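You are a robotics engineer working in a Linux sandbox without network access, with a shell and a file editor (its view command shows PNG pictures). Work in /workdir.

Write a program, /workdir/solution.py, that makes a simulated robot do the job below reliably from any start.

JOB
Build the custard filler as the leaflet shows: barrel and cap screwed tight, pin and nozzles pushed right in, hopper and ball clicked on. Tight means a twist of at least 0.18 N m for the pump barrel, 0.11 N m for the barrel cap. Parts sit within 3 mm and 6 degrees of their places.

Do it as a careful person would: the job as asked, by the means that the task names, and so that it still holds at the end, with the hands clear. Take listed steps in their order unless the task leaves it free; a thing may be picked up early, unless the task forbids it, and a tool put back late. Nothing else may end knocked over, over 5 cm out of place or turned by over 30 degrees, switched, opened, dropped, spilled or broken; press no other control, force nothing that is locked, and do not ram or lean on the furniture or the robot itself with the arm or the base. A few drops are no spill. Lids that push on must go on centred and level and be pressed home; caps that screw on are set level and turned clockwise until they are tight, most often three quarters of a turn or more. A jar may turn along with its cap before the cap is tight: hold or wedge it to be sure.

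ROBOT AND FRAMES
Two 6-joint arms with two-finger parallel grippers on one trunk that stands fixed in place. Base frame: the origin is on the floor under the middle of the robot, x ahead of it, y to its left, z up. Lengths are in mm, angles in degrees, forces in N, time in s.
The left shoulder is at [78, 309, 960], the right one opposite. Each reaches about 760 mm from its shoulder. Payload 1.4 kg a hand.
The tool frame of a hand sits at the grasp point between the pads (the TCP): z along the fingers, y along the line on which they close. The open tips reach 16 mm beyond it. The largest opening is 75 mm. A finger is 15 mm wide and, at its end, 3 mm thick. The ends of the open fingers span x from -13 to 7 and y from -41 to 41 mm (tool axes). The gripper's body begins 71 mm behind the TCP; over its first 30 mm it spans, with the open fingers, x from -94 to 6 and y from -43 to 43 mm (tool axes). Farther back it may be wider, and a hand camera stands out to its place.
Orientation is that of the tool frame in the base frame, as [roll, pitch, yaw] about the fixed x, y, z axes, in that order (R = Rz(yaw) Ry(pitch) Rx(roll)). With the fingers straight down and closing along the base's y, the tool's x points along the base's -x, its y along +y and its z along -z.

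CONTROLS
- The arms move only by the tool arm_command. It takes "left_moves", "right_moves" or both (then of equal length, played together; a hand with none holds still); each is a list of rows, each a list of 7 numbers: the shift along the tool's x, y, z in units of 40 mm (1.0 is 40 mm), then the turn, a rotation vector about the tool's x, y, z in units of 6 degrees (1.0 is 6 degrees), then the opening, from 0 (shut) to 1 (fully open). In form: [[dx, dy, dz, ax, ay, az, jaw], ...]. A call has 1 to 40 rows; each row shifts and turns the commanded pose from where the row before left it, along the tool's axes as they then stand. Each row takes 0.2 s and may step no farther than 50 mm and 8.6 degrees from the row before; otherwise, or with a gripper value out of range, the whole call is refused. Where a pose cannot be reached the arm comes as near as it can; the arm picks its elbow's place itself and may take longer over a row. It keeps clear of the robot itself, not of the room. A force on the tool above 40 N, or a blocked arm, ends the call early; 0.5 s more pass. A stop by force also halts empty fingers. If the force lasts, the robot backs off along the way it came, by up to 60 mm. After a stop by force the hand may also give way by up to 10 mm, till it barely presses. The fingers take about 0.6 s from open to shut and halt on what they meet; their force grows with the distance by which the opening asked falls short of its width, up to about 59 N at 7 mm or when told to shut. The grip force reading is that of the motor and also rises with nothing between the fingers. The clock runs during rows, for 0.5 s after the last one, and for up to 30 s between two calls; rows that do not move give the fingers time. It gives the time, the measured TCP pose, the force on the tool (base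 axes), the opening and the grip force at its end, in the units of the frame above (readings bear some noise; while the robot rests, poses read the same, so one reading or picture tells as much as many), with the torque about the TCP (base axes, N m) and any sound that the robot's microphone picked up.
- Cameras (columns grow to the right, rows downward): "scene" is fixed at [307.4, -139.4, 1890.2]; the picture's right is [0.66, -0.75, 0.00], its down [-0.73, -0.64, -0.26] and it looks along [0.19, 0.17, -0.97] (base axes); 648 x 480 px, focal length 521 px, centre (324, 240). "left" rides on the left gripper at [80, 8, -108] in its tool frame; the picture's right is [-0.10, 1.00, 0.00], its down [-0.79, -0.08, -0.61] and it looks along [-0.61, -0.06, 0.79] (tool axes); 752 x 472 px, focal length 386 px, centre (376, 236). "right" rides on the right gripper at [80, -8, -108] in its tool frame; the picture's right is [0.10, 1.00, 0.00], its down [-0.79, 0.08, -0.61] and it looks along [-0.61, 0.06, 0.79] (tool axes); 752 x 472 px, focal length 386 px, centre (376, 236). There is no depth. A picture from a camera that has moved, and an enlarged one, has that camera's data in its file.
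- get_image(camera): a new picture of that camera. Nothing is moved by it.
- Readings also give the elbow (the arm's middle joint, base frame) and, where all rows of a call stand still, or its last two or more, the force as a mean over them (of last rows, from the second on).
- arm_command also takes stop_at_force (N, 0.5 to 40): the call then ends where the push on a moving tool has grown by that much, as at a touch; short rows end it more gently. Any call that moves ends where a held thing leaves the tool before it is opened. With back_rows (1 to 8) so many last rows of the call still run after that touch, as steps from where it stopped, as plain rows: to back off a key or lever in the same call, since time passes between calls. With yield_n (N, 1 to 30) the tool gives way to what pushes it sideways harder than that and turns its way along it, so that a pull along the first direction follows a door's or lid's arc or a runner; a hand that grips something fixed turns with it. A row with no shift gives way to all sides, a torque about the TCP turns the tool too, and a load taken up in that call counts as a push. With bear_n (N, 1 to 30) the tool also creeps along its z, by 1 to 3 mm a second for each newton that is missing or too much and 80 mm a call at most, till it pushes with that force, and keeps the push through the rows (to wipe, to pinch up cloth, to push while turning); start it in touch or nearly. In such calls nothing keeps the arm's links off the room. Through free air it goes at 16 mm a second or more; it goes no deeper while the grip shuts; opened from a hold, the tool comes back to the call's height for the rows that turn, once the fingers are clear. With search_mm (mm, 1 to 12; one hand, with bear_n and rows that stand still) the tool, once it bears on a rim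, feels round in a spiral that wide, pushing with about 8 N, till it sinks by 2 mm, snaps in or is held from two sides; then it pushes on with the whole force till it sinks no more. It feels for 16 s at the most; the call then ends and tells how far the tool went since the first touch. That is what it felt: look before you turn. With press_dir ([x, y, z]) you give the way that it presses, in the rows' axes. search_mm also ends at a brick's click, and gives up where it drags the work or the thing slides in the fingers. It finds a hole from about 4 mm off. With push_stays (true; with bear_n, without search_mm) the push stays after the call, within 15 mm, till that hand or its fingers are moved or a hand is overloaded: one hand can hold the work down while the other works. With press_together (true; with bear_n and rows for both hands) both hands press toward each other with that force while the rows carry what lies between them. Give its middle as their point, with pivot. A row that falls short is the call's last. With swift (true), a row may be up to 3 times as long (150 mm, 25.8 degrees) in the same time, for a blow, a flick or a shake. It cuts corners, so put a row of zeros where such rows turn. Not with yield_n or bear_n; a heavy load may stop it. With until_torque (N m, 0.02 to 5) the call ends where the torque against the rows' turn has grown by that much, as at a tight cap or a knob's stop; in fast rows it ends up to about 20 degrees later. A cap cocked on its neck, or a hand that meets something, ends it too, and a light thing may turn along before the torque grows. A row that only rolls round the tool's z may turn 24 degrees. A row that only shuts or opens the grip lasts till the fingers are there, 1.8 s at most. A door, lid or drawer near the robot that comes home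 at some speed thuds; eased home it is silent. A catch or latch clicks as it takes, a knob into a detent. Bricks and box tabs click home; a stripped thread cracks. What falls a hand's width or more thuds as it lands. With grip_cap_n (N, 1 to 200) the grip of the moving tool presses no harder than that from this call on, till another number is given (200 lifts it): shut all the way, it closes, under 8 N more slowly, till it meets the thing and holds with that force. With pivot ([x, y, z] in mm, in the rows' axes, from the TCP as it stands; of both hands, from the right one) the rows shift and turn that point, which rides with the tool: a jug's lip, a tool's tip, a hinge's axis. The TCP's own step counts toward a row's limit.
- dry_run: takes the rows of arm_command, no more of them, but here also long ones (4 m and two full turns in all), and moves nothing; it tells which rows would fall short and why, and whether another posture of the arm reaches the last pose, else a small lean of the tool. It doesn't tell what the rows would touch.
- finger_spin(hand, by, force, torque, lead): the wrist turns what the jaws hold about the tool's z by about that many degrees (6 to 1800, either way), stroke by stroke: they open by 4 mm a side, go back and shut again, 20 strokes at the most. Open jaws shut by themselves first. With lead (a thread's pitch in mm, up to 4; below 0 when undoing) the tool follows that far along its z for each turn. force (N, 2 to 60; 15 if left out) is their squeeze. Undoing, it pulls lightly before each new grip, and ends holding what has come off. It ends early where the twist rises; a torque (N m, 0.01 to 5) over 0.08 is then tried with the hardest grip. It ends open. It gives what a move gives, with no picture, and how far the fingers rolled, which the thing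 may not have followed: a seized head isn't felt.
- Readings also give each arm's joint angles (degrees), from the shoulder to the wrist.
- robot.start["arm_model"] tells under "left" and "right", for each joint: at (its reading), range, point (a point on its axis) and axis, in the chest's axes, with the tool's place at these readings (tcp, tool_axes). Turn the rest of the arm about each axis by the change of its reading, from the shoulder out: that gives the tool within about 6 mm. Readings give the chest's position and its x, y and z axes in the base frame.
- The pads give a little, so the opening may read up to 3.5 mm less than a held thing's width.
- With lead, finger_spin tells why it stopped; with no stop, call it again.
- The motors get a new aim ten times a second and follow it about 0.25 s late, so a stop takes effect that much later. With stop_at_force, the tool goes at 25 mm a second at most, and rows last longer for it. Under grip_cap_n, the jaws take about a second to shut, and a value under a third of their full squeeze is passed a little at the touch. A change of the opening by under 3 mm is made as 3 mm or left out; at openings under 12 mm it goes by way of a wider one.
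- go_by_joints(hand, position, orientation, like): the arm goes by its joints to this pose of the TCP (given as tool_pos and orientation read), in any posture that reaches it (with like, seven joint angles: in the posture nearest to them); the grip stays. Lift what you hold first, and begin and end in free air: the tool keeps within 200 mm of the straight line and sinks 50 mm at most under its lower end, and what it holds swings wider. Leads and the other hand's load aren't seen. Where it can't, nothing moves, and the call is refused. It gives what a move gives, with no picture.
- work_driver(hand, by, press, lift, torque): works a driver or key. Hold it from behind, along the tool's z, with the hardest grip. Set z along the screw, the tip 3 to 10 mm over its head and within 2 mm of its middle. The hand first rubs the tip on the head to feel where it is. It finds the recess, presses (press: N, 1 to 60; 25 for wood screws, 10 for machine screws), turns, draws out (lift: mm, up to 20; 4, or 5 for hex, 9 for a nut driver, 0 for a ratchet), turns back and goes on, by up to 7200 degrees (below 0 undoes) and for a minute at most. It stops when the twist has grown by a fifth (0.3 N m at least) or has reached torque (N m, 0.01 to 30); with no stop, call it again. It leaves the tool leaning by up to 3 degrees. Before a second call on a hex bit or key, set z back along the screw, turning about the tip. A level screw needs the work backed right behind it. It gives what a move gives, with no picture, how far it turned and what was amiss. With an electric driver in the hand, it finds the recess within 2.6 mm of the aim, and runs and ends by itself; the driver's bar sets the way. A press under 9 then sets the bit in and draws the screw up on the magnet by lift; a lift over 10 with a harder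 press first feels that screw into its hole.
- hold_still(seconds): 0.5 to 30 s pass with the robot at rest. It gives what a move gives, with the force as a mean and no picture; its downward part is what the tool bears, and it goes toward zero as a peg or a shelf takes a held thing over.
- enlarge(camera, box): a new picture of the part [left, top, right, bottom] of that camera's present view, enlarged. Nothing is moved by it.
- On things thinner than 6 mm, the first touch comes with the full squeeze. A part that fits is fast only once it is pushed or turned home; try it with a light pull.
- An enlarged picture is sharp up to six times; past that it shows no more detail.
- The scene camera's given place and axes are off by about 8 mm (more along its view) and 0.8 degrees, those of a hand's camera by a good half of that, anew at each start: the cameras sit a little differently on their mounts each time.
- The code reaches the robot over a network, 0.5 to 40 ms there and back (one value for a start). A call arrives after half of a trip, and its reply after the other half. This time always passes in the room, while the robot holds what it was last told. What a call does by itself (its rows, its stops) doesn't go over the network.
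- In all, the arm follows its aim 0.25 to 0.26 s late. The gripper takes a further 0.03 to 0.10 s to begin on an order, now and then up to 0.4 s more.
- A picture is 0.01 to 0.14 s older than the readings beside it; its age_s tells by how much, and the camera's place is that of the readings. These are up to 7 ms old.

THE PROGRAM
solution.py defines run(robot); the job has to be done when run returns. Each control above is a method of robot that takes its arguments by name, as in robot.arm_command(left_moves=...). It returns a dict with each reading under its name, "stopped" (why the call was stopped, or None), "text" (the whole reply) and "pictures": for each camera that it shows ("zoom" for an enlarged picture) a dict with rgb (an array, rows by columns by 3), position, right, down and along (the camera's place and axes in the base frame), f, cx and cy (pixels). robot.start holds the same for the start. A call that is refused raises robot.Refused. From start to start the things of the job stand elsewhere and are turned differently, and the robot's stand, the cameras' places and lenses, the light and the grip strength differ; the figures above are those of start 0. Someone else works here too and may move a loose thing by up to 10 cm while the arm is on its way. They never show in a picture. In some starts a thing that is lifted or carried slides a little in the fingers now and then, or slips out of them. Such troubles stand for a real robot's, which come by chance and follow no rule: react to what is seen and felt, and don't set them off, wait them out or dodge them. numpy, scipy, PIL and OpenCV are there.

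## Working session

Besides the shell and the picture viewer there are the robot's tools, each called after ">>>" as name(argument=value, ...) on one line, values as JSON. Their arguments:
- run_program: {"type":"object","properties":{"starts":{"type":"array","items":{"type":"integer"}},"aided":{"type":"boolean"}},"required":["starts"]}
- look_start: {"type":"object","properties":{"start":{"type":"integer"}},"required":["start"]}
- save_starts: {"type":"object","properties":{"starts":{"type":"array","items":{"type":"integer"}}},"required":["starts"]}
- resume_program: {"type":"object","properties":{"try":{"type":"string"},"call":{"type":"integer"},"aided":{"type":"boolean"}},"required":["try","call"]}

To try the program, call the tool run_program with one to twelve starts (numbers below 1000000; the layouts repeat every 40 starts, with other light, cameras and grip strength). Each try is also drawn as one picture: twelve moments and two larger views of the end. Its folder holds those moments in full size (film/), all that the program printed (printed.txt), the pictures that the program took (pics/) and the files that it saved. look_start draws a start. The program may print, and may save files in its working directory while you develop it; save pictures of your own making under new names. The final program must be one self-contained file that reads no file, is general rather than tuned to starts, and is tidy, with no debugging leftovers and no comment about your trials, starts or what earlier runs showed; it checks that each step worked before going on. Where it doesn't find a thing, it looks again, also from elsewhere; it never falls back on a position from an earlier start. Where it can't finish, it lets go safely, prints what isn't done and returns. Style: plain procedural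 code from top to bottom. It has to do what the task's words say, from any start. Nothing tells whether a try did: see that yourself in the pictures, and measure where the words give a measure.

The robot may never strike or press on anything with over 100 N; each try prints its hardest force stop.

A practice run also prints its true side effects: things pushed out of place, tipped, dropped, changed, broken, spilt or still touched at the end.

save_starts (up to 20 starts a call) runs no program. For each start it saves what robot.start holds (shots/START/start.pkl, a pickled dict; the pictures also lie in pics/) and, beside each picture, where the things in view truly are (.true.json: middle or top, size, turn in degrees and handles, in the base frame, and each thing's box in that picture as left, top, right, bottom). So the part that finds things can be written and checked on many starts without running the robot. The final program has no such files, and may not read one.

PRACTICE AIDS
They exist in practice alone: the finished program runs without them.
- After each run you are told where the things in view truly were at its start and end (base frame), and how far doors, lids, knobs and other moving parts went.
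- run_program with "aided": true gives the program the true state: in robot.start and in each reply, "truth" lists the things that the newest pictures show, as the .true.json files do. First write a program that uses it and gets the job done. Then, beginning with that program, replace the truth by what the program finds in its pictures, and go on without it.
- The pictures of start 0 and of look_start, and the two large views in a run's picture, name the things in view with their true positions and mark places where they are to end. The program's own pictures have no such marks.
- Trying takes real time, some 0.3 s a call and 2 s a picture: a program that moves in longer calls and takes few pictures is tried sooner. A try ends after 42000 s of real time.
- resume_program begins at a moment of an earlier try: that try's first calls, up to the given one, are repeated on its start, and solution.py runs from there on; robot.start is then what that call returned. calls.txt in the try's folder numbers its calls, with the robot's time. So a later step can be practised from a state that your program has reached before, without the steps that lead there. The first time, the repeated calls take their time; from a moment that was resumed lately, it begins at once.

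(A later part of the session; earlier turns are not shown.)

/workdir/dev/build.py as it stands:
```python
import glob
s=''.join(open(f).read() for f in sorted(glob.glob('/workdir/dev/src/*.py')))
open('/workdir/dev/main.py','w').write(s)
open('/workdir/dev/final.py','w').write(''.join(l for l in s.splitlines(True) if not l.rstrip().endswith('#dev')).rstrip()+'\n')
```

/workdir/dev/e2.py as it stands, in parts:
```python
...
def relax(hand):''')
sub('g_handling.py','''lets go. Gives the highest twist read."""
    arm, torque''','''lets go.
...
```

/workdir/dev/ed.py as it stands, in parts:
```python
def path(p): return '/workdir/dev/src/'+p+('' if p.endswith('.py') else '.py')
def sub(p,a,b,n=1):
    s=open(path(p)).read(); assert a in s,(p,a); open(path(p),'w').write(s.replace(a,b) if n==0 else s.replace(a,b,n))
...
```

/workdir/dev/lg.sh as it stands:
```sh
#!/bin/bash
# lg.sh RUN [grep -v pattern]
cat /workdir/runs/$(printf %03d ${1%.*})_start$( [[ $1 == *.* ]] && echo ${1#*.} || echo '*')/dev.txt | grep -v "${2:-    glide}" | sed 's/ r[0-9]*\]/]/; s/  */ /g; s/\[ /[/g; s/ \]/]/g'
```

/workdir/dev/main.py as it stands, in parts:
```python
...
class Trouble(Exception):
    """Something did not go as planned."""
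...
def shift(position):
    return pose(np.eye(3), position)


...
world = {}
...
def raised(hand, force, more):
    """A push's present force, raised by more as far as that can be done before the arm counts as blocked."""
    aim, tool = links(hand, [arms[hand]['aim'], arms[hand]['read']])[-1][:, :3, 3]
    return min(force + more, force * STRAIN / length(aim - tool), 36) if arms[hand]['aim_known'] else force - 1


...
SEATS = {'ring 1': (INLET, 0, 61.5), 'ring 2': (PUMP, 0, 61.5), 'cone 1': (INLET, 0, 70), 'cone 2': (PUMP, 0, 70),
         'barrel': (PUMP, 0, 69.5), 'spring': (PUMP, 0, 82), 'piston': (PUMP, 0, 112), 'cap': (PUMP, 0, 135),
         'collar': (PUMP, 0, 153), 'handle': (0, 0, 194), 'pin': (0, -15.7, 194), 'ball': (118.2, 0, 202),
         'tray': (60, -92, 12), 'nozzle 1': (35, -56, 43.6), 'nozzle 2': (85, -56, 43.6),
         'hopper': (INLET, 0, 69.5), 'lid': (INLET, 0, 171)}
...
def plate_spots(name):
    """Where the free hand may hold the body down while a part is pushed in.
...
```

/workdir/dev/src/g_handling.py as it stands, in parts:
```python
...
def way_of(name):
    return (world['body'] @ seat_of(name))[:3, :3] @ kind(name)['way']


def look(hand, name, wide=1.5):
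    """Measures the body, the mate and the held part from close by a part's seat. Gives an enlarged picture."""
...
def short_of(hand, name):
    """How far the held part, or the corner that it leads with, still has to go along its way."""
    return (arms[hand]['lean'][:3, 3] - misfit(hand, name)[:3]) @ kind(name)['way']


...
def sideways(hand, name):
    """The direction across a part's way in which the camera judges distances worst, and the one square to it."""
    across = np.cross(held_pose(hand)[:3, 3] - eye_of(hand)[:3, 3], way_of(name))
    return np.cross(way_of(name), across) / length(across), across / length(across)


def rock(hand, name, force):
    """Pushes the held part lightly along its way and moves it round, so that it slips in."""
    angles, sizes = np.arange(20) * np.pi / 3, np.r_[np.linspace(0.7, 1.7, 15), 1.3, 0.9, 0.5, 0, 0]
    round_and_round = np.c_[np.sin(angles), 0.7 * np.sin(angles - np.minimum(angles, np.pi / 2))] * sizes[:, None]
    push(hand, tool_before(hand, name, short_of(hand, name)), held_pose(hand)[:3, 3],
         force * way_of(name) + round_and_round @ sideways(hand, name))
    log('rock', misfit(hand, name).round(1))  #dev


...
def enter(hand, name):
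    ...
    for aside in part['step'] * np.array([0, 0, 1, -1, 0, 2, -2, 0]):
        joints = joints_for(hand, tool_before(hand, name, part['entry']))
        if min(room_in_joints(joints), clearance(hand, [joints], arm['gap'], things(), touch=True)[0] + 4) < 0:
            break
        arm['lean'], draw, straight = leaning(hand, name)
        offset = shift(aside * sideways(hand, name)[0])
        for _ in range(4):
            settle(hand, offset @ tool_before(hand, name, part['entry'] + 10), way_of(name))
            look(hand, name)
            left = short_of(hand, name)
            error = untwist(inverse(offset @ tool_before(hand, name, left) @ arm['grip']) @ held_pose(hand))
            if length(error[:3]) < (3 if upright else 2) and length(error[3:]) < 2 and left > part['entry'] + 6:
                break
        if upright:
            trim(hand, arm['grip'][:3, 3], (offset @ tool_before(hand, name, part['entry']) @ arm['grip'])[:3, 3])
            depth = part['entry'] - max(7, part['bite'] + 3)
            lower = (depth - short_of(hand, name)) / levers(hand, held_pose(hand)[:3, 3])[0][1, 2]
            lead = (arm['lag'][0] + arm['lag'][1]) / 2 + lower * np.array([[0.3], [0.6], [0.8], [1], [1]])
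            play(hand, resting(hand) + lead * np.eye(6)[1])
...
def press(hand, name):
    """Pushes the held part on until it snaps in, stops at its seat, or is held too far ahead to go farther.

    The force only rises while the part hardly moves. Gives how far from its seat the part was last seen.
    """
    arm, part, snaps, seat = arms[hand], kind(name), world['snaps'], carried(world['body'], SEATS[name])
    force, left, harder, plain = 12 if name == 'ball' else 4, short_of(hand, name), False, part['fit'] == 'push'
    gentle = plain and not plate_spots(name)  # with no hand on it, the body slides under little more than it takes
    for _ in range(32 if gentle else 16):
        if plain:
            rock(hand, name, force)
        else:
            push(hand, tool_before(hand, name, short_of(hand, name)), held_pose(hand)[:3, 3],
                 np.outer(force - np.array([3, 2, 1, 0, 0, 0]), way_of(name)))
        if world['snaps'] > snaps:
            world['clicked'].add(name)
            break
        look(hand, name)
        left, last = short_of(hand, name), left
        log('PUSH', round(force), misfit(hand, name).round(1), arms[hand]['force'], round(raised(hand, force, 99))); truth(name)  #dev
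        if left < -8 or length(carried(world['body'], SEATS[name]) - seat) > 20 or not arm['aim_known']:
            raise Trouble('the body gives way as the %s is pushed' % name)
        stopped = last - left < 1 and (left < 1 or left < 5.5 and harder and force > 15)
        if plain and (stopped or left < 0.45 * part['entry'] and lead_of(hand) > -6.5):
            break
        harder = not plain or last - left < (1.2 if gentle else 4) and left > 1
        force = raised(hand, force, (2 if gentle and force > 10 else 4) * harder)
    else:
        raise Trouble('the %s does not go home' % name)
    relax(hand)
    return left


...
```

View /workdir/view/m.png

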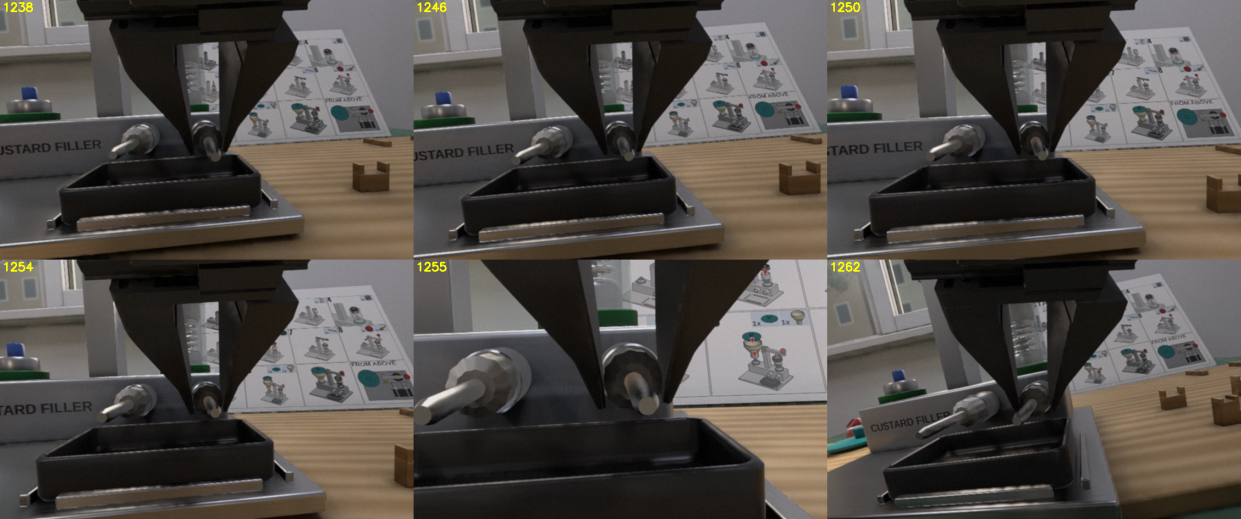

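```bash
cd /workdir/dev; python3 - <<'EOF'
from ed import sub
sub('g_handling.py','''def rock(hand, name, force):
    """Pushes the held part lightly along its way and moves it round, so that it slips in."""
''','''def rock(hand, name, force, down=0):
    """Pushes the held part along its way, and perhaps downward, and moves it round so that it slips in."""
''')
sub('g_handling.py',"force * way_of(name) + round_and_round @ sideways(hand, name))","force * way_of(name) - down * Z + round_and_round @ sideways(hand, name))")
sub('g_handling.py',"""    gentle = plain and not plate_spots(name)  # with no hand on it, the body slides under little more than it takes
    for _ in range(32 if gentle else 16):
        if plain:
            rock(hand, name, force)
""","""    alone = plain and not plate_spots(name)  # with no hand on the body, the push itself has to keep it from sliding
    for _ in range(32 if alone else 16):
        if plain:
            rock(hand, name, force, 0.5 * force * alone)
""")
sub('g_handling.py',"""        look(hand, name)
        left, last = short_of(hand, name), left
""","""        look(hand, name, 8 if alone else 1.5)
        left, last = short_of(hand, name), left
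""")
sub('g_handling.py',"""            raise Trouble('the body gives way as the %s is pushed' % name)
""","""            if plain:  # it sticks in its hole, and has to be let go there
                world['fitted'][name] = shift(SEATS[name])
            raise Trouble('the body gives way as the %s is pushed' % name)
""")
sub('g_handling.py',"""        harder = not plain or last - left < (1.2 if gentle else 4) and left > 1
        force = raised(hand, force, (2 if gentle and force > 10 else 4) * harder)
""","""        harder = not plain or last - left < (1.5 if alone else 4) and left > 1
        force = raised(hand, force, (2 if alone and force > 10 else 4) * harder)
""")
EOF
python3 go.py 94.150 967 "world['done']+=['hopper','lid']; m.build(); m.stand_back(); print(world['done'])"
```

```text
(no output)
```

>>> resume_program(try="094_start150", call=967)

```text
start 150: the program ran to its end; ended at 1691 s after 311 calls; force stops 0; side effects: none; picture: runs/101_start150/film.png
truly, at the start (base frame, mm): filler body middle [338.0, 389.0, 855.0], turned -44.0 degrees; valve cone middle [102.0, 501.0, 764.0], turned -44.0 degrees; seal ring middle [-13.0, 613.0, 763.0], turned -44.0 degrees; valve cone middle [145.0, 459.0, 764.0], turned -44.0 degrees; seal ring middle [48.0, 553.0, 763.0], turned -44.0 degrees; return spring middle [511.0, 290.0, 767.0], turned -44.0 degrees; piston middle [186.0, 544.0, 788.0], turned -44.0 degrees; dose collar middle [561.0, 241.0, 759.0], turned -44.0 degrees; pump handle middle [699.0, 224.0, 776.0], turned -44.0 degrees; pivot pin middle [554.0, 112.0, 772.0], turned -44.0 degrees; drip catcher middle [592.0, 330.0, 761.0], turned -44.0 degrees; filling nozzle middle [448.0, 211.0, 772.0], turned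 -44.0 degrees; filling nozzle middle [498.0, 162.0, 772.0], turned -44.0 degrees; hopper top middle [249.0, 637.0, 767.0], turned -44.0 degrees; pump barrel middle [57.0, 670.0, 789.0], turned -44.0 degrees; barrel cap middle [122.0, 607.0, 761.0], turned -44.0 degrees
truly, at the end (base frame, mm): filler body middle [343.0, 393.0, 855.0], turned -44.0 degrees; valve cone middle [315.0, 482.0, 834.0], turned -158.0 degrees; seal ring middle [314.0, 482.0, 818.0], turned -54.0 degrees; valve cone middle [422.0, 379.0, 834.0], turned 63.0 degrees; seal ring middle [422.0, 378.0, 818.0], turned -32.0 degrees; return spring middle [423.0, 380.0, 849.0], turned -1.0 degrees; piston middle [423.0, 379.0, 900.0], turned -97.0 degrees; dose collar middle [422.0, 378.0, 912.0], turned -32.0 degrees; pump handle middle [414.0, 387.0, 953.0], turned -44.0 degrees; pivot pin middle [369.0, 425.0, 945.0], turned -44.0 degrees; drip catcher middle [350.0, 320.0, 773.0], turned -44.0 degrees; filling nozzle middle [382.0, 315.0, 795.0], turned -44.0 degrees; filling nozzle middle [346.0, 350.0, 796.0], turned -44.0 degrees; pump barrel middle [422.0, 379.0, 859.0], turned -36.0 degrees; barrel cap middle [422.0, 379.0, 896.0], turned -96.0 degrees; ball grip middle [457.0, 346.0, 968.0], turned 41.0 degrees
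['ring 1', 'ring 2', 'cone 1', 'cone 2', 'barrel', 'spring', 'piston', 'cap', 'collar', 'handle', 'pin', 'hopper', 'lid', 'ball', 'tray', 'nozzle 1', 'nozzle 2']
```

```bash
cd /workdir/dev; cp final_v24.py ../solution.py; ./lg.sh 101.150 cat | grep "PUSH\|TROUBLE\|SEATED\|STATE\|Error" | cut -c1-150 | head -90
```

```text
[999 1338s] STATE entered ball
[1004 1343s] PUSH 12 [-0. 0.1 0.5 -2.8 -2.8 0.1] [2.03 -0.72 11.93] 36
[1016 1353s] STATE ball
[1060 1410s] STATE entered tray
[1072 1418s] SEATED tray 0.71 [0.2 -0.5 -0.3 0.4 -0.5 1.1] verr 
[1072 1418s] STATE tray
[1104 1454s] STATE entered nozzle 1
[1108 1460s] PUSH 4 [-0.6 -19.2 -0.5 -0. 0.2 -0.6] [-4.06 -3.1 2.37] 36
[1112 1466s] PUSH 8 [-0.2 -19.3 -0.4 0. 0.1 -0.1] [-7.42 -4.67 3.66] 36
[1116 1472s] PUSH 12 [-0.3 -17.7 -0.5 0.1 -0. 0.] [-8.95 -7.54 3.27] 36
[1120 1478s] PUSH 12 [-0.2 -17.6 -0.5 0.2 0.2 -0.2] [-8.18 -5.68 3.25] 36
[1124 1484s] PUSH 14 [-0.1 -17.2 -0.5 0.4 0.2 -0.] [-8.7 -7.62 3.96] 36
[1128 1490s] PUSH 16 [-0.1 -16.4 -0.5 0.3 -0.1 0.1] [-9.73 -8.3 3.09] 36
[1132 1496s] PUSH 18 [-0.3 -15.5 -0.5 0.5 -0. -0.2] [-10.28 -10.82 4.7] 36
[1136 1502s] PUSH 20 [0. -12.5 -0.6 0.6 -0.4 0.3] [-10.8 -10.39 4.96] 36
[1140 1508s] PUSH 20 [0. -10.1 -0.5 0.7 -0.2 0.3] [-11.03 -11.09 4.21] 36
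[1144 1514s] PUSH 20 [-0.1 -8.3 -0.5 0.6 -0.2 0.1] [-11.68 -11.37 4.79] 36
[1148 1520s] PUSH 20 [-0. -6.2 -0.5 0.5 -0.4 0.2] [-11.5 -10.35 4.74] 36
[1152 1526s] PUSH 20 [-0.1 -4. -0.4 0.8 -0.2 0.] [-11.83 -10.51 6.07] 36
[1156 1532s] PUSH 20 [-0.2 -1.7 -0.4 0.3 -0.4 0.1] [-11.91 -10.82 6.07] 36
[1160 1538s] PUSH 20 [-0.2 -0.5 -0.4 0.4 -0. 0.1] [-12.64 -11.54 5.04] 36
[1164 1544s] PUSH 20 [-0.2 -0.4 -0.4 0.2 0. -0.] [-14.69 -13.2 8.71] 36
[1171 1551s] SEATED nozzle 1 0.6 [0.1 -2.3 -0.1 0. 0. 0.1] verr 
[1171 1551s] STATE nozzle 1
[1202 1584s] STATE entered nozzle 2
[1206 1590s] PUSH 4 [-0.3 -21. 0. -0.4 -0.2 -0.5] [-2.7 -2.85 1.72] 36
[1210 1596s] PUSH 8 [-0.1 -21.2 -0. -0.2 -0.2 -0.2] [-7.33 -5.02 4.61] 36
[1214 1602s] PUSH 12 [0.2 -18.1 -0.3 1.1 -0.5 0.3] [-6.32 -7.87 4.08] 36
[1218 1608s] PUSH 12 [-0. -18.9 -0. -0.2 0.2 -0.2] [-8.99 -7.78 4.46] 36
[1222 1614s] PUSH 14 [0.1 -18.3 -0.2 0.2 -0. 0.] [-9.4 -8.81 4.49] 36
[1226 1620s] PUSH 16 [0.1 -18. -0.2 0.5 -0.2 -0.] [-8.93 -10.56 4.06] 36
[1230 1626s] PUSH 18 [0.1 -17.2 -0.2 0.5 -0.3 0.1] [-11.41 -11.3 4.83] 36
[1234 1632s] PUSH 20 [0.3 -14.1 -0.2 0.4 -0.6 0.5] [-11.98 -10.45 4.11] 36
[1238 1638s] PUSH 20 [0.2 -11.1 -0. 0.8 -0.4 0.4] [-11.82 -10.28 5.79] 36
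[1242 1644s] PUSH 20 [0.1 -7.7 0.1 0.7 -0.3 0.3] [-11.25 -11.77 6.24] 36
[1246 1650s] PUSH 20 [0.1 -6.1 0.1 0.7 -0.2 0.2] [-11.94 -11.17 6.41] 36
[1250 1656s] PUSH 20 [0.1 -3.5 0.1 0.7 -0.3 0.2] [-12.52 -11.81 6.85] 36
[1254 1662s] PUSH 20 [0.1 -0.7 -0. 0.6 -0.3 0.3] [-13.27 -12.9 8.32] 36
[1258 1668s] PUSH 20 [0.1 -1.3 -0.1 0.2 0. -0.1] [-14.31 -12.86 7.7] 36
[1262 1675s] PUSH 22 [0.1 -1.9 0.1 0. 0. -0.3] [-15.12 -14.41 9.85] 36
[1269 1681s] SEATED nozzle 2 0.6 [0.1 -3.6 0.2 0. -0. -0.2] verr 
[1274 1686s] SEATED nozzle 2 0.56 [0.5 -0.3 -0.5 -1. 0. -0.5] verr 
[1274 1686s] STATE nozzle 2
```

```bash
cd /workdir/dev; cp -r src src_v25; python3 build.py; awk 'length>120' final.py; diff final_v24.py final.py; cp final.py final_v25.py; cp final.py ../solution.py; python3 -c "import sys; sys.path.insert(0,'/workdir'); import solution; print('ok')"
```

```text
1691,1692c1691,1692
< def rock(hand, name, force):
<     """Pushes the held part lightly along its way and moves it round, so that it slips in."""
---
> def rock(hand, name, force, down=0):
>     """Pushes the held part along its way, and perhaps downward, and moves it round so that it slips in."""
1696c1696
<          force * way_of(name) + round_and_round @ sideways(hand, name))
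---
>          force * way_of(name) - down * Z + round_and_round @ sideways(hand, name))
1812c1812,1813
<     for _ in range(16):
---
>     alone = plain and not plate_spots(name)  # with no hand on the body, the push itself has to keep it from sliding
>     for _ in range(32 if alone else 16):
1814c1815
<             rock(hand, name, force)
---
>             rock(hand, name, force, 0.5 * force * alone)
1821c1822
<         look(hand, name)
---
>         look(hand, name, 8 if alone else 1.5)
1823a1825,1826
>             if plain:  # it sticks in its hole, and has to be let go there
>                 world['fitted'][name] = shift(SEATS[name])
1828,1829c1831,1832
<         harder = not plain or last - left < 4 and left > 1
<         force = raised(hand, force, 4 * harder)
---
>         harder = not plain or last - left < (1.5 if alone else 4) and left > 1
>         force = raised(hand, force, (2 if alone and force > 10 else 4) * harder)
ok
```

>>> run_program(starts=[230,204])

```text
start 230: the program ran to its end; ended at 4149 s after 2752 calls; force stops 0; side effects: none; picture: runs/102_start230/film.png
truly, at the start (base frame, mm): filler body middle [338.0, 389.0, 855.0], turned -44.0 degrees; valve cone middle [102.0, 501.0, 764.0], turned -44.0 degrees; seal ring middle [-13.0, 613.0, 763.0], turned -44.0 degrees; valve cone middle [145.0, 459.0, 764.0], turned -44.0 degrees; seal ring middle [48.0, 553.0, 763.0], turned -44.0 degrees; return spring middle [511.0, 290.0, 767.0], turned -44.0 degrees; piston middle [186.0, 544.0, 788.0], turned -44.0 degrees; dose collar middle [561.0, 241.0, 759.0], turned -44.0 degrees; pump handle middle [699.0, 224.0, 776.0], turned -44.0 degrees; pivot pin middle [554.0, 112.0, 772.0], turned -44.0 degrees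; drip catcher middle [592.0, 330.0, 761.0], turned -44.0 degrees; filling nozzle middle [448.0, 211.0, 772.0], turned -44.0 degrees; filling nozzle middle [498.0, 162.0, 772.0], turned -44.0 degrees; hopper top middle [249.0, 637.0, 767.0], turned -44.0 degrees; pump barrel middle [57.0, 670.0, 789.0], turned -44.0 degrees; barrel cap middle [122.0, 607.0, 761.0], turned -44.0 degrees
truly, at the end (base frame, mm): filler body middle [338.0, 389.0, 855.0], turned -44.0 degrees; seal ring middle [310.0, 478.0, 818.0], turned -52.0 degrees; valve cone middle [311.0, 479.0, 834.0], turned -179.0 degrees; seal ring middle [418.0, 373.0, 818.0], turned -25.0 degrees; return spring middle [511.0, 290.0, 767.0], turned -44.0 degrees; piston middle [186.0, 544.0, 788.0], turned -44.0 degrees; dose collar middle [561.0, 241.0, 759.0], turned -44.0 degrees; pump handle middle [699.0, 224.0, 776.0], turned -44.0 degrees; pivot pin middle [554.0, 112.0, 772.0], turned -45.0 degrees; drip catcher middle [592.0, 330.0, 761.0], turned -44.0 degrees; filling nozzle middle [448.0, 211.0, 772.0], turned -44.0 degrees; filling nozzle middle [498.0, 162.0, 772.0], turned -44.0 degrees; hopper top middle [249.0, 637.0, 767.0], turned -44.0 degrees; pump barrel middle [57.0, 670.0, 789.0], turned -44.0 degrees; ball grip middle [614.0, 188.0, 767.0], turned -44.0 degrees; custard hopper middle [141.0, 742.0, 806.0], turned -44.0 degrees
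Stopped: the cone 2 cannot be taken up.
Not done: cone 2, barrel, spring, piston, cap, collar, handle, pin, ball, tray, nozzle 1, nozzle 2, hopper, lid.

start 204: the program ran to its end; ended at 2022 s after 1622 calls; force stops 0; side effects: none; picture: runs/102_start204/film.png
truly, at the start (base frame, mm): filler body middle [392.0, -331.0, 855.0], turned -137.0 degrees; valve cone middle [513.0, -99.0, 764.0], turned -137.0 degrees; seal ring middle [629.0, 11.0, 763.0], turned -137.0 degrees; valve cone middle [470.0, -141.0, 764.0], turned -137.0 degrees; seal ring middle [568.0, -48.0, 763.0], turned -137.0 degrees; return spring middle [287.0, -500.0, 767.0], turned -137.0 degrees; piston middle [553.0, -185.0, 788.0], turned -137.0 degrees; dose collar middle [236.0, -548.0, 759.0], turned -137.0 degrees; pump handle middle [214.0, -686.0, 776.0], turned -137.0 degrees; pivot pin middle [108.0, -536.0, 772.0], turned -137.0 degrees; drip catcher middle [324.0, -582.0, 761.0], turned -137.0 degrees; filling nozzle middle [211.0, -434.0, 772.0], turned -137.0 degrees; filling nozzle middle [160.0, -483.0, 772.0], turned -137.0 degrees; hopper top middle [644.0, -251.0, 767.0], turned -137.0 degrees; pump barrel middle [684.0, -61.0, 789.0], turned -137.0 degrees; barrel cap middle [619.0, -123.0, 761.0], turned -137.0 degrees
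truly, at the end (base frame, mm): filler body middle [435.0, -329.0, 855.0], turned -144.0 degrees; seal ring middle [408.0, -406.0, 818.0], turned -125.0 degrees; valve cone middle [408.0, -405.0, 834.0], turned 18.0 degrees; seal ring middle [528.0, -316.0, 818.0], turned 170.0 degrees; return spring middle [409.0, -406.0, 849.0], turned -102.0 degrees; piston middle [408.0, -406.0, 900.0], turned 173.0 degrees; dose collar middle [408.0, -406.0, 912.0], turned 2.0 degrees; pump handle middle [418.0, -400.0, 953.0], turned -142.0 degrees; pivot pin middle [462.0, -361.0, 945.0], turned -142.0 degrees; drip catcher middle [362.0, -326.0, 773.0], turned -143.0 degrees; filling nozzle middle [391.0, -324.0, 796.0], turned -144.0 degrees; filling nozzle middle [352.0, -355.0, 796.0], turned -143.0 degrees; hopper top middle [528.0, -316.0, 938.0], turned 174.0 degrees; pump barrel middle [408.0, -406.0, 859.0], turned -138.0 degrees; barrel cap middle [408.0, -406.0, 896.0], turned -158.0 degrees; ball grip middle [371.0, -437.0, 968.0], turned -25.0 degrees
The custard filler is built.
```

```bash
cd /workdir; ls runs | tail -8; ls runs/102_start230 | head -20; tail -40 runs/102_start230/printed.txt; cmp solution.py dev/final_v25.py && echo same; wc -l solution.py
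```

```text
098_start37
098_start38
098_start39
099_start150
100_start150
101_start150
102_start204
102_start230
calls.txt
film
film.png
pics
printed.txt
solution.py
Stopped: the cone 2 cannot be taken up.
Not done: cone 2, barrel, spring, piston, cap, collar, handle, pin, ball, tray, nozzle 1, nozzle 2, hopper, lid.
same
2246 solution.py
```

View /workdir/runs/102_start230/film.png

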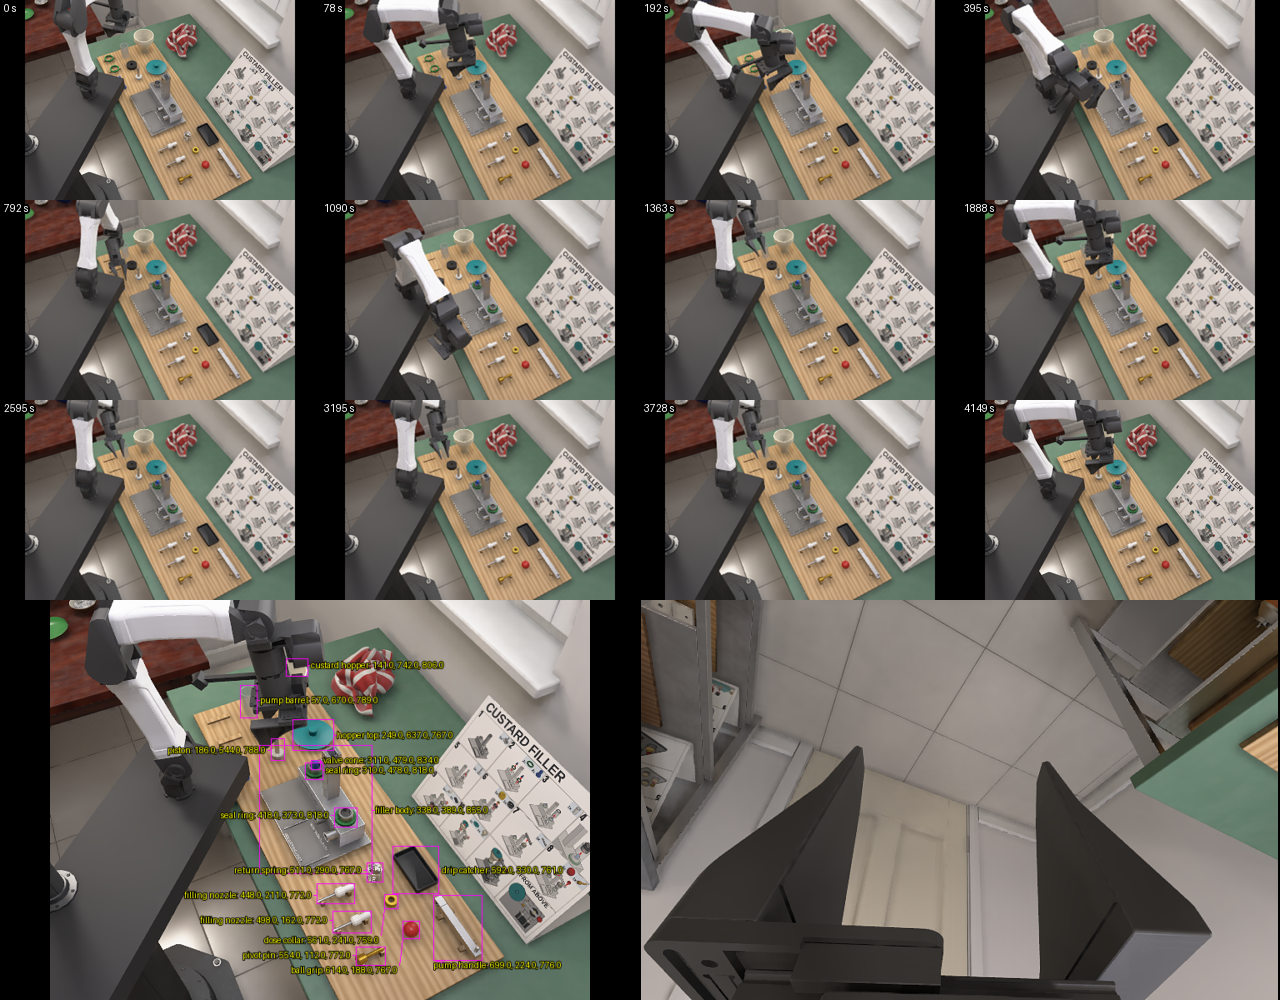

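```bash
cd /workdir; ls runs/102_start230/pics | grep png | wc -l; ls runs/102_start230/pics | grep png | tail -70 | tr '\n' ' '; echo; sed -n 1,30p dev/pm.py; wc -l runs/102_start230/calls.txt; cat runs/102_start204/printed.txt
```

```text
1031
765_left.png 769_zoom.png 770_left.png 773_zoom.png 774_left.png 777_zoom.png 778_left.png 781_zoom.png 782_left.png 786_zoom.png 787_left.png 790_zoom.png 791_left.png 794_zoom.png 795_left.png 798_zoom.png 799_left.png 803_zoom.png 804_left.png 807_zoom.png 808_left.png 811_zoom.png 812_left.png 815_zoom.png 816_left.png 819_zoom.png 820_left.png 823_zoom.png 824_left.png 827_zoom.png 828_left.png 831_zoom.png 832_left.png 835_zoom.png 836_left.png 839_zoom.png 840_left.png 844_zoom.png 845_left.png 848_zoom.png 849_left.png 852_zoom.png 853_left.png 856_zoom.png 857_left.png 860_zoom.png 861_left.png 864_zoom.png 865_left.png 868_zoom.png 869_left.png 872_zoom.png 873_left.png 876_zoom.png 877_left.png 880_zoom.png 881_left.png 889_left.png 894_left.png 906_left.png 911_left.png 923_left.png 929_left.png 941_left.png 946_left.png 958_left.png 963_left.png 976_left.png 983_left.png 995_left.png 
import sys,glob,cv2,numpy as np
run,cols,scale=sys.argv[1],int(sys.argv[2]),float(sys.argv[3])
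r,s=run.split('.')
d='/workdir/runs/%03d_start%s/pics/'%(int(r),s)
ims=[]
for n in sys.argv[4:]:
    f=glob.glob(d+'%03d_*.png'%int(n))
    if not f: continue
    im=cv2.imread(f[0]); im=cv2.resize(im,(int(752*scale),int(472*scale)),interpolation=cv2.INTER_AREA)
    cv2.putText(im,f[0].split('/')[-1][:-4],(4,14),0,0.5,(0,255,255),1); ims.append(im)
while len(ims)%cols: ims.append(ims[0]*0)
cv2.imwrite('/workdir/view/m.png',np.vstack([np.hstack(ims[k:k+cols]) for k in range(0,len(ims),cols)]))
2752 runs/102_start230/calls.txt
The custard filler is built.
```

View /workdir/runs/102_start204/film.png

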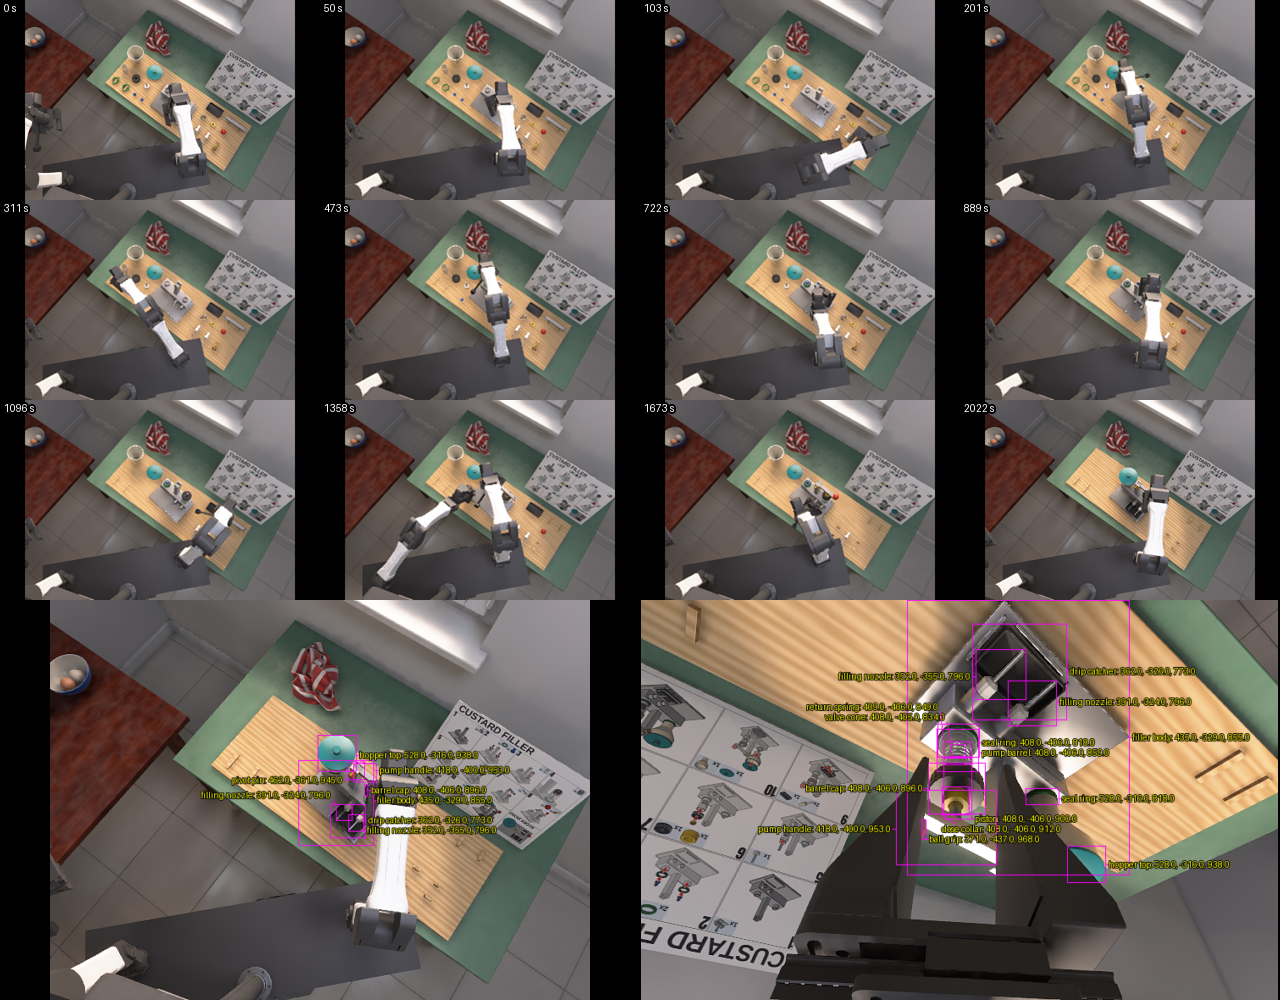

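```bash
cd /workdir; ls runs/102_start230/pics | grep png | sed 's/.png//' | sort -n | grep -v zoom | tr '\n' ' ' | fold -w 200 | head -60; sed -n 1,3p runs/102_start230/calls.txt | cut -c1-200; grep -n "^def " solution.py | tr '\n' ' ' | cut -c1-6000
```

```text
000_left 000_right 000_scene 003_scene 010_left 016_left 022_left 028_left 034_left 040_left 046_left 052_left 058_left 065_left 073_right 079_right 085_right 091_left 095_left 100_left 105_left 109_l
eft 114_left 118_left 123_left 127_left 132_left 136_left 141_left 145_left 150_left 154_left 159_left 163_left 167_left 172_left 176_left 180_left 185_left 189_left 193_left 198_left 202_left 207_lef
t 211_left 215_left 220_left 224_left 229_left 233_left 237_left 241_left 246_left 250_left 254_left 258_left 263_left 267_left 271_left 275_left 280_left 284_left 289_left 293_left 298_left 302_left 
306_left 310_left 314_left 319_left 323_left 327_left 332_left 336_left 340_left 344_left 349_left 353_left 357_left 361_left 366_left 370_left 374_left 378_left 382_left 393_left 399_left 410_left 41
6_left 421_left 425_left 436_left 442_left 452_left 462_left 468_left 473_left 492_left 496_left 506_left 512_left 518_left 525_left 530_left 535_left 540_left 544_left 549_left 562_left 567_left 579_
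left 584_left 597_left 602_left 615_left 620_left 632_left 637_left 651_left 655_left 659_left 663_left 667_left 671_left 675_left 679_left 683_left 688_left 692_left 696_left 700_left 704_left 708_le
ft 712_left 716_left 720_left 724_left 728_left 733_left 737_left 741_left 745_left 749_left 753_left 757_left 761_left 765_left 770_left 774_left 778_left 782_left 787_left 791_left 795_left 799_left
 804_left 808_left 812_left 816_left 820_left 824_left 828_left 832_left 836_left 840_left 845_left 849_left 853_left 857_left 861_left 865_left 869_left 873_left 877_left 881_left 889_left 894_left 9
06_left 911_left 923_left 929_left 941_left 946_left 958_left 963_left 976_left 983_left 995_left 1002_left 1015_left 1019_left 1023_left 1027_left 1032_left 1036_left 1040_left 1044_left 1048_left 10
52_left 1056_left 1060_left 1064_left 1068_left 1073_left 1077_left 1081_left 1085_left 1089_left 1094_left 1098_left 1102_left 1106_left 1110_left 1114_left 1118_left 1122_left 1126_left 1130_left 11
34_left 1138_left 1142_left 1146_left 1152_left 1156_left 1160_left 1164_left 1168_left 1172_left 1176_left 1180_left 1184_left 1188_left 1192_left 1196_left 1200_left 1204_left 1208_left 1213_left 12
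17_left 1221_left 1225_left 1229_left 1233_left 1237_left 1241_left 1245_left 1249_left 1258_left 1262_left 1266_left 1270_left 1274_left 1278_left 1282_left 1286_left 1290_left 1294_left 1298_left 13
02_left 1306_left 1310_left 1314_left 1318_left 1322_left 1326_left 1332_right 1336_right 1342_left 1346_left 1350_left 1355_left 1359_left 1363_left 1367_left 1371_left 1375_left 1379_left 1383_left 
1387_left 1391_left 1395_left 1399_left 1404_left 1409_left 1421_left 1426_left 1438_left 1443_left 1455_left 1460_left 1473_left 1478_left 1490_left 1495_left 1507_left 1512_left 1525_left 1529_left 
1533_left 1537_left 1541_left 1546_left 1550_left 1554_left 1558_left 1562_left 1566_left 1570_left 1574_left 1578_left 1582_left 1586_left 1590_left 1594_left 1598_left 1602_left 1606_left 1610_left 
1614_left 1618_left 1622_left 1626_left 1630_left 1634_left 1638_left 1643_left 1647_left 1651_left 1655_left 1660_left 1664_left 1668_left 1672_left 1676_left 1680_left 1684_left 1688_left 1692_left 
1696_left 1700_left 1704_left 1708_left 1712_left 1716_left 1720_left 1724_left 1729_left 1733_left 1737_left 1741_left 1745_left 1749_left 1753_left 1760_left 1765_left 1777_left 1782_left 1794_left 
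1799_left 1812_left 1817_left 1830_left 1835_left 1847_left 1852_left 1864_left 1869_left 1882_left 1886_left 1890_left 1894_left 1898_left 1902_left 1906_left 1910_left 1915_left 1919_left 1923_left 
1927_left 1931_left 1935_left 1939_left 1943_left 1947_left 1951_left 1955_left 1959_left 1963_left 1967_left 1971_left 1975_left 1979_left 1983_left 1987_left 1991_left 1995_left 1999_left 2003_left 
2007_left 2012_left 2016_left 2021_left 2025_left 2029_left 2033_left 2037_left 2041_left 2045_left 2049_left 2053_left 2057_left 2061_left 2065_left 2069_left 2073_left 2077_left 2081_left 2085_left 
2089_left 2093_left 2097_left 2101_left 2105_left 2109_left 2117_left 2122_left 2135_left 2139_left 2144_left 2156_left 2161_left 2173_left 2178_left 2191_left 2196_left 2208_left 2213_left 2225_left 
2230_left 2243_left 2247_left 2251_left 2255_left 2259_left 2263_left 2267_left 2271_left 2275_left 2279_left 2283_left 2287_left 2291_left 2295_left 2299_left 2303_left 2307_left 2312_left 2316_left 
2320_left 2324_left 2328_left 2332_left 2336_left 2340_left 2344_left 2348_left 2352_left 2356_left 2360_left 2364_left 2368_left 2373_left 2377_left 2381_left 2385_left 2389_left 2393_left 2397_left 
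2401_left 2405_left 2409_left 2413_left 2417_left 2421_left 2425_left 2429_left 2434_left 2438_left 2442_left 2446_left 2450_left 2454_left 2458_left 2462_left 2466_left 2470_left 2477_left 2482_left 
2494_left 2499_left 2511_left 2516_left 2528_left 2533_left 2546_left 2551_left 2563_left 2568_left 2580_left 2585_left 2598_left 2602_left 2606_left 2610_left 2614_left 2618_left 2622_left 2626_left 
2630_left 2634_left 2638_left 2642_left 2646_left 2650_left 2654_left 2658_left 2662_left 2666_left 2670_left 2674_left 2678_left 2683_left 2687_left 2692_left 2696_left 2700_left 2704_left 2708_left 
2712_left 2716_left 2720_left 2724_left 2728_left 2733_left 2737_left 2741_left 2745_left 2749_left 2753_left 2757_left 2761_left 2765_left 2769_left 2773_left 2777_left 2781_left 2785_left 2789_left 
2793_left 2797_left 2801_left 2805_left 2809_left 2813_left 2817_left 2821_left 2826_left 1 1.4 s go_by_joints
2 2.5 s go_by_joints
3 2.6 s get_image
28:def pose(rotation, position): 34:def shift(position): 38:def turn(axis, angle=1.0): 43:def inverse(frame): 48:def carried(frame, points): 53:def twist(numbers): 58:def untwist(frame): 62:def pointing(heading, tilt): 67:def heading_of(vector): 71:def length(vector): 77:def hull(corners, sharp=True): 90:def box(x0, x1, y0, y1, z0, z1): 94:def rounded(x, y, z, radius): 101:def lathe(profile, frame=np.eye(4), opaque=True): 111:def tube(outer, inner, low, high, frame=np.eye(4), opaque=True): 115:def sphere(radius, height): 121:def hoop(radius, wire, height): 127:def placed(shape, frame): 131:def distance(shape, points, far=60): 147:def outline(shape, eye, spacing): 191:def hidden(shape, points, eye, slack): 289:def kind(name): 293:def filling(shape, low, high, count): 301:def grounded(part, at): 321:def project(picture, points): 327:def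 in_view(picture, points, blockers): 335:def visible_edges(picture, shape, blockers, spacing): 346:def gradients(picture): 354:def edge_maps(picture, blur): 372:def edge_score(picture, pixels, normals, blur): 380:def match(picture, pixels, normals, sigma): 399:def fit(pictures, shape, guess, frame, spread, blockers=()): 453:def peaks(places, scores, apart, count): 462:def colours(picture, points): 506:def links(hand, joints): 516:def joint_axes(hand): 520:def joints_for(hand, tool): 538:def room_in_joints(joints): 543:def tool_of(hand): 547:def hand_shape(gap): 551:def arm_balls(frames): 559:def arm_shape(hand, joints, gap, margin=0): 567:def things(without=()): 575:def clearance(hand, joints, gap, shape, load=np.zeros((0, 3)), touch=False): 597:def note(reply): 615:def set_aim(hand, joints): 623:def on_aim(hand): 628:def play(hand, aims, **options): 648:def resting(hand): 653:def come_to_rest(hand): 663:def relax(hand): 669:def open_jaw(hand, opening): 676:def shut_jaw(hand, force): 682:def follow(hand, path, learn=False): 700:def glide(hand, goal, speed=60, learn=False): 708:def settle(hand, goal, way=-Z): 723:def descend(hand, goal, up=Z): 730:def levers(hand, point): 737:def trim(hand, point, target): 759:def push(hand, tool, point, forces, **options): 767:def raised(hand, force, more): 773:def backward(tool): 779:def load_of(hand): 784:def route(hand, goal): 833:def travel(hand, goal): 863:def camera_pose(picture): 867:def snap(camera, points=None): 887:def eye_of(camera): 891:def corners(middle, radius): 895:def viewpoint(hand, target, away, tilt, swing=0, roll=0): 910:def find_body(camera): 933:def calibrate_camera(hand, pictures): 945:def calibrate_joints(views, first_guess): 960:def nearer_hand(point): 964:def mind_unseen(): 971:def look_at(target, *view): 983:def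 calibrate(hand, views, first_guess): 1013:def wood_colour(picture): 1019:def likeness(picture, part): 1026:def contrast(like, part, at, places=np.zeros(3)): 1032:def peg_shows(pictures, at): 1038:def confirm(views, name, at, slope): 1061:def views_of(pictures, name): 1065:def search(pictures, name, fallen): 1107:def find_again(name, near, doubted=None): 1138:def get_ready(): 1229:def grasp_at(pinch, heading, tilt, upright): 1267:def ease(hand, tools, gap, shape): 1278:def pump_side(): 1282:def pushing_hand(): 1288:def plate_spots(name): 1299:def touches(spots): 1309:def helper_aside(name): 1318:def in_field(hand, tools, points): 1324:def open_side(name, at): 1329:def reach(name, at, seated=False, grasps=None): 1354:def best_grasp(name, source, target): 1362:def free_places(name, lies=(), yaws=(-20, 0, 20)): 1379:def plan_rescue(name, target): 1402:def plan(name, goal): 1421:def front_ease(body): 1431:def plan_strokes(name): 1451:def locate(name, pictures, lenience): 1475:def grasp(hand, name, at, tool, squeeze): 1485:def move_in_grip(hand, motion): 1490:def holding(hand): 1496:def pick(name): 1538:def held_pose(hand): 1542:def held_points(hand): 1547:def see_held(hand, pictures, blockers): 1564:def let_go(hand, way=-Z): 1571:def set_down(hand, place): 1580:def put_aside(hand): 1597:def assembly(without=None): 1603:def seat_of(name): 1610:def way_of(name): 1614:def look(hand, name, wide=1.5): 1644:def come_near(hand, name, tool): 1657:def misfit(hand, name): 1662:def short_of(hand, name): 1667:def inside(name, at, lead=0): 1674:def entered(hand, name): 1678:def tool_before(hand, name, back, aside=0): 1685:def sideways(hand, name): 1691:def rock(hand, name, force, down=0): 1699:def leaning(hand, name): 1719:def enter(hand, name): 1761:def feed(hand, name): 1775:def hold_body(hand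, name): 1793:def release_body(hand): 1800:def lead_of(hand): 1805:def press(hand, name): 1839:def centre(hand, name, tolerance): 1851:def see_seated(hand, name): 1868:def reach_down(hand, name, tools, merits, gap): 1884:def push_ring(hand, name, high): 1895:def retake_ring(hand, name, high): 1909:def take_in_hole(hand, name): 1926:def sits_well(name, at): 1936:def inspect(hand, name, here): 1953:def check_seat(hand, name, here=True): 1978:def bring(name): 1997:def push_home(hand, name): 2018:def put_in(name): 2039:def stroke(hand, name, holds, squeeze, readings): 2061:def screw(name): 2093:def make_room(): 2136:def ease_off(): 2159:def find_body_again(): 2170:def recover(name, tries): 2196:def build(): 2219:def stand_back(): 2232:def run(robot): 
```

```bash
cd /workdir/dev; python3 pm.py 102.230 4 0.5 506 549 562 567 579 584 615 637 651 889 894 906 911 1002 1015 1409 1421 2477 2482 2585; sed -n 1496,1537p ../solution.py; sed -n 2170,2218p ../solution.py
```

```text
def pick(name):
    """Takes a part up. Gives the hand, and a free place where it is to be set down or None if it can go to its seat."""
    part = kind(name)
    if name not in world['loose']:
        raise Trouble('the %s is not to be found' % name)
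    for tries in range(7):
        choice = plan(name, world['body'] @ shift(SEATS[name]))
        if choice is None:  # it may have been seen wrongly
            find_again(name, carried(world['loose'][name], part['middle']))
            choice = plan(name, world['body'] @ shift(SEATS[name]))
        if choice is None:
            raise Trouble('the %s is out of reach' % name)
        hand, hold, world['loose'][name], change, place = choice
        open_jaw(hand, part['width'] + 18)
        up = open_side(name, world['loose'][name])
        travel(hand, shift(52 * up) @ world['loose'][name] @ hold)
        pictures, lenience = [snap(hand)], min(0.03 * tries, 0.09)
        if not locate(name, pictures, lenience):
            continue
        settle(hand, shift(22 * up) @ world['loose'][name] @ hold, -up)
        # It takes both pictures to tell how far off a see-through part is.
        if not locate(name, [snap(hand)] + ([] if part['opaque'] else pictures), lenience):
            continue
        descend(hand, world['loose'][name] @ hold, up)
        if grasp(hand, name, world['loose'][name], world['loose'][name] @ hold, part['squeeze']):
            low = tool_of(hand)
            glide(hand, shift(25 * Z) @ low)
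            if see_held(hand, [snap(hand, held_points(hand))], things([name])):
                miss = carried(inverse(arms[hand]['grip']), FINGERTIP) - carried(hold, FINGERTIP)
                as_planned = length(miss) < 6 and (miss[2] > -1.8 or not name.startswith('ring'))
                if as_planned or tries > 1 or place is not None:
                    arms[hand]['grip'] = arms[hand]['grip'] @ change
                    del world['loose'][name]
                    return hand, place
            if holding(hand):
                descend(hand, low)
        open_jaw(hand, part['width'] + 18)
        glide(hand, shift(35 * up) @ tool_of(hand))
    find_again(name, carried(world['loose'][name], part['middle']), world['loose'][name])
    raise Trouble('the %s cannot be taken up' % name)


def recover(name, tries):
    """Gets ready for another try at a part. After two tries with one grasp, the part is set down to be taken anew."""
    lost = ease_off()
    hand = next((hand for hand in SIDE if arms[hand]['held']), None)
    stuck = hand and kind(name)['fit'] == 'push' and entered(hand, name)
    if stuck and tries % 2 == 0:
        world['loose'][name] = held_pose(hand)
        let_go(hand, way_of(name))
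    elif hand and not stuck:
        pressed = name == 'lid' and name not in world['clicked'] and entered(hand, name)
        if entered(hand, name):
            glide(hand, shift((kind(name)['entry'] + 15 - short_of(hand, name)) * Z) @ tool_of(hand), 40)
        if pressed or tries % 2 == 0:
            put_aside(hand)
        if pressed:  # a hopper that has gone down without its click has to be lifted before it can click
            world['loose']['hopper'] = world['body'] @ world['fitted'].pop('hopper')
            world['done'].remove('hopper')
    if world['body_lost'] and not stuck:
        find_body_again()
    if lost:
        if length(world['loose'][name][:2, 3] - carried(world['body'], SEATS[name])[:2]) < 25:
            world['fitted'][name] = inverse(world['body']) @ world['loose'].pop(name)
        else:
            find_again(name, carried(world['loose'][name], kind(name)['middle']))


def build():
    """Fits the parts in the leaflet's order, with a few more tries for each where something goes wrong."""
    tries, name, troubled = dict.fromkeys(SEATS, 0), None, False
    while len(world['done']) < len(SEATS):
        try:
            if troubled:
                recover(name, tries[name])
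            name, troubled = next(name for name in SEATS if name not in world['done']), False
            if not world['fitted'] and name in world['loose'] and tries[name] < 2:
                make_room()
            if name not in world['fitted']:
                put_in(name)
            else:
                check_seat(nearer_hand(carried(world['body'], SEATS[name])), name, False)
            if kind(name)['tight']:
                screw(name)
            world['done'].append(name)
        except (Trouble, ValueError, controls.Refused) as trouble:
            tries[name], troubled = tries[name] + 1, True
            if tries[name] == 6:
                raise Trouble(trouble)
```

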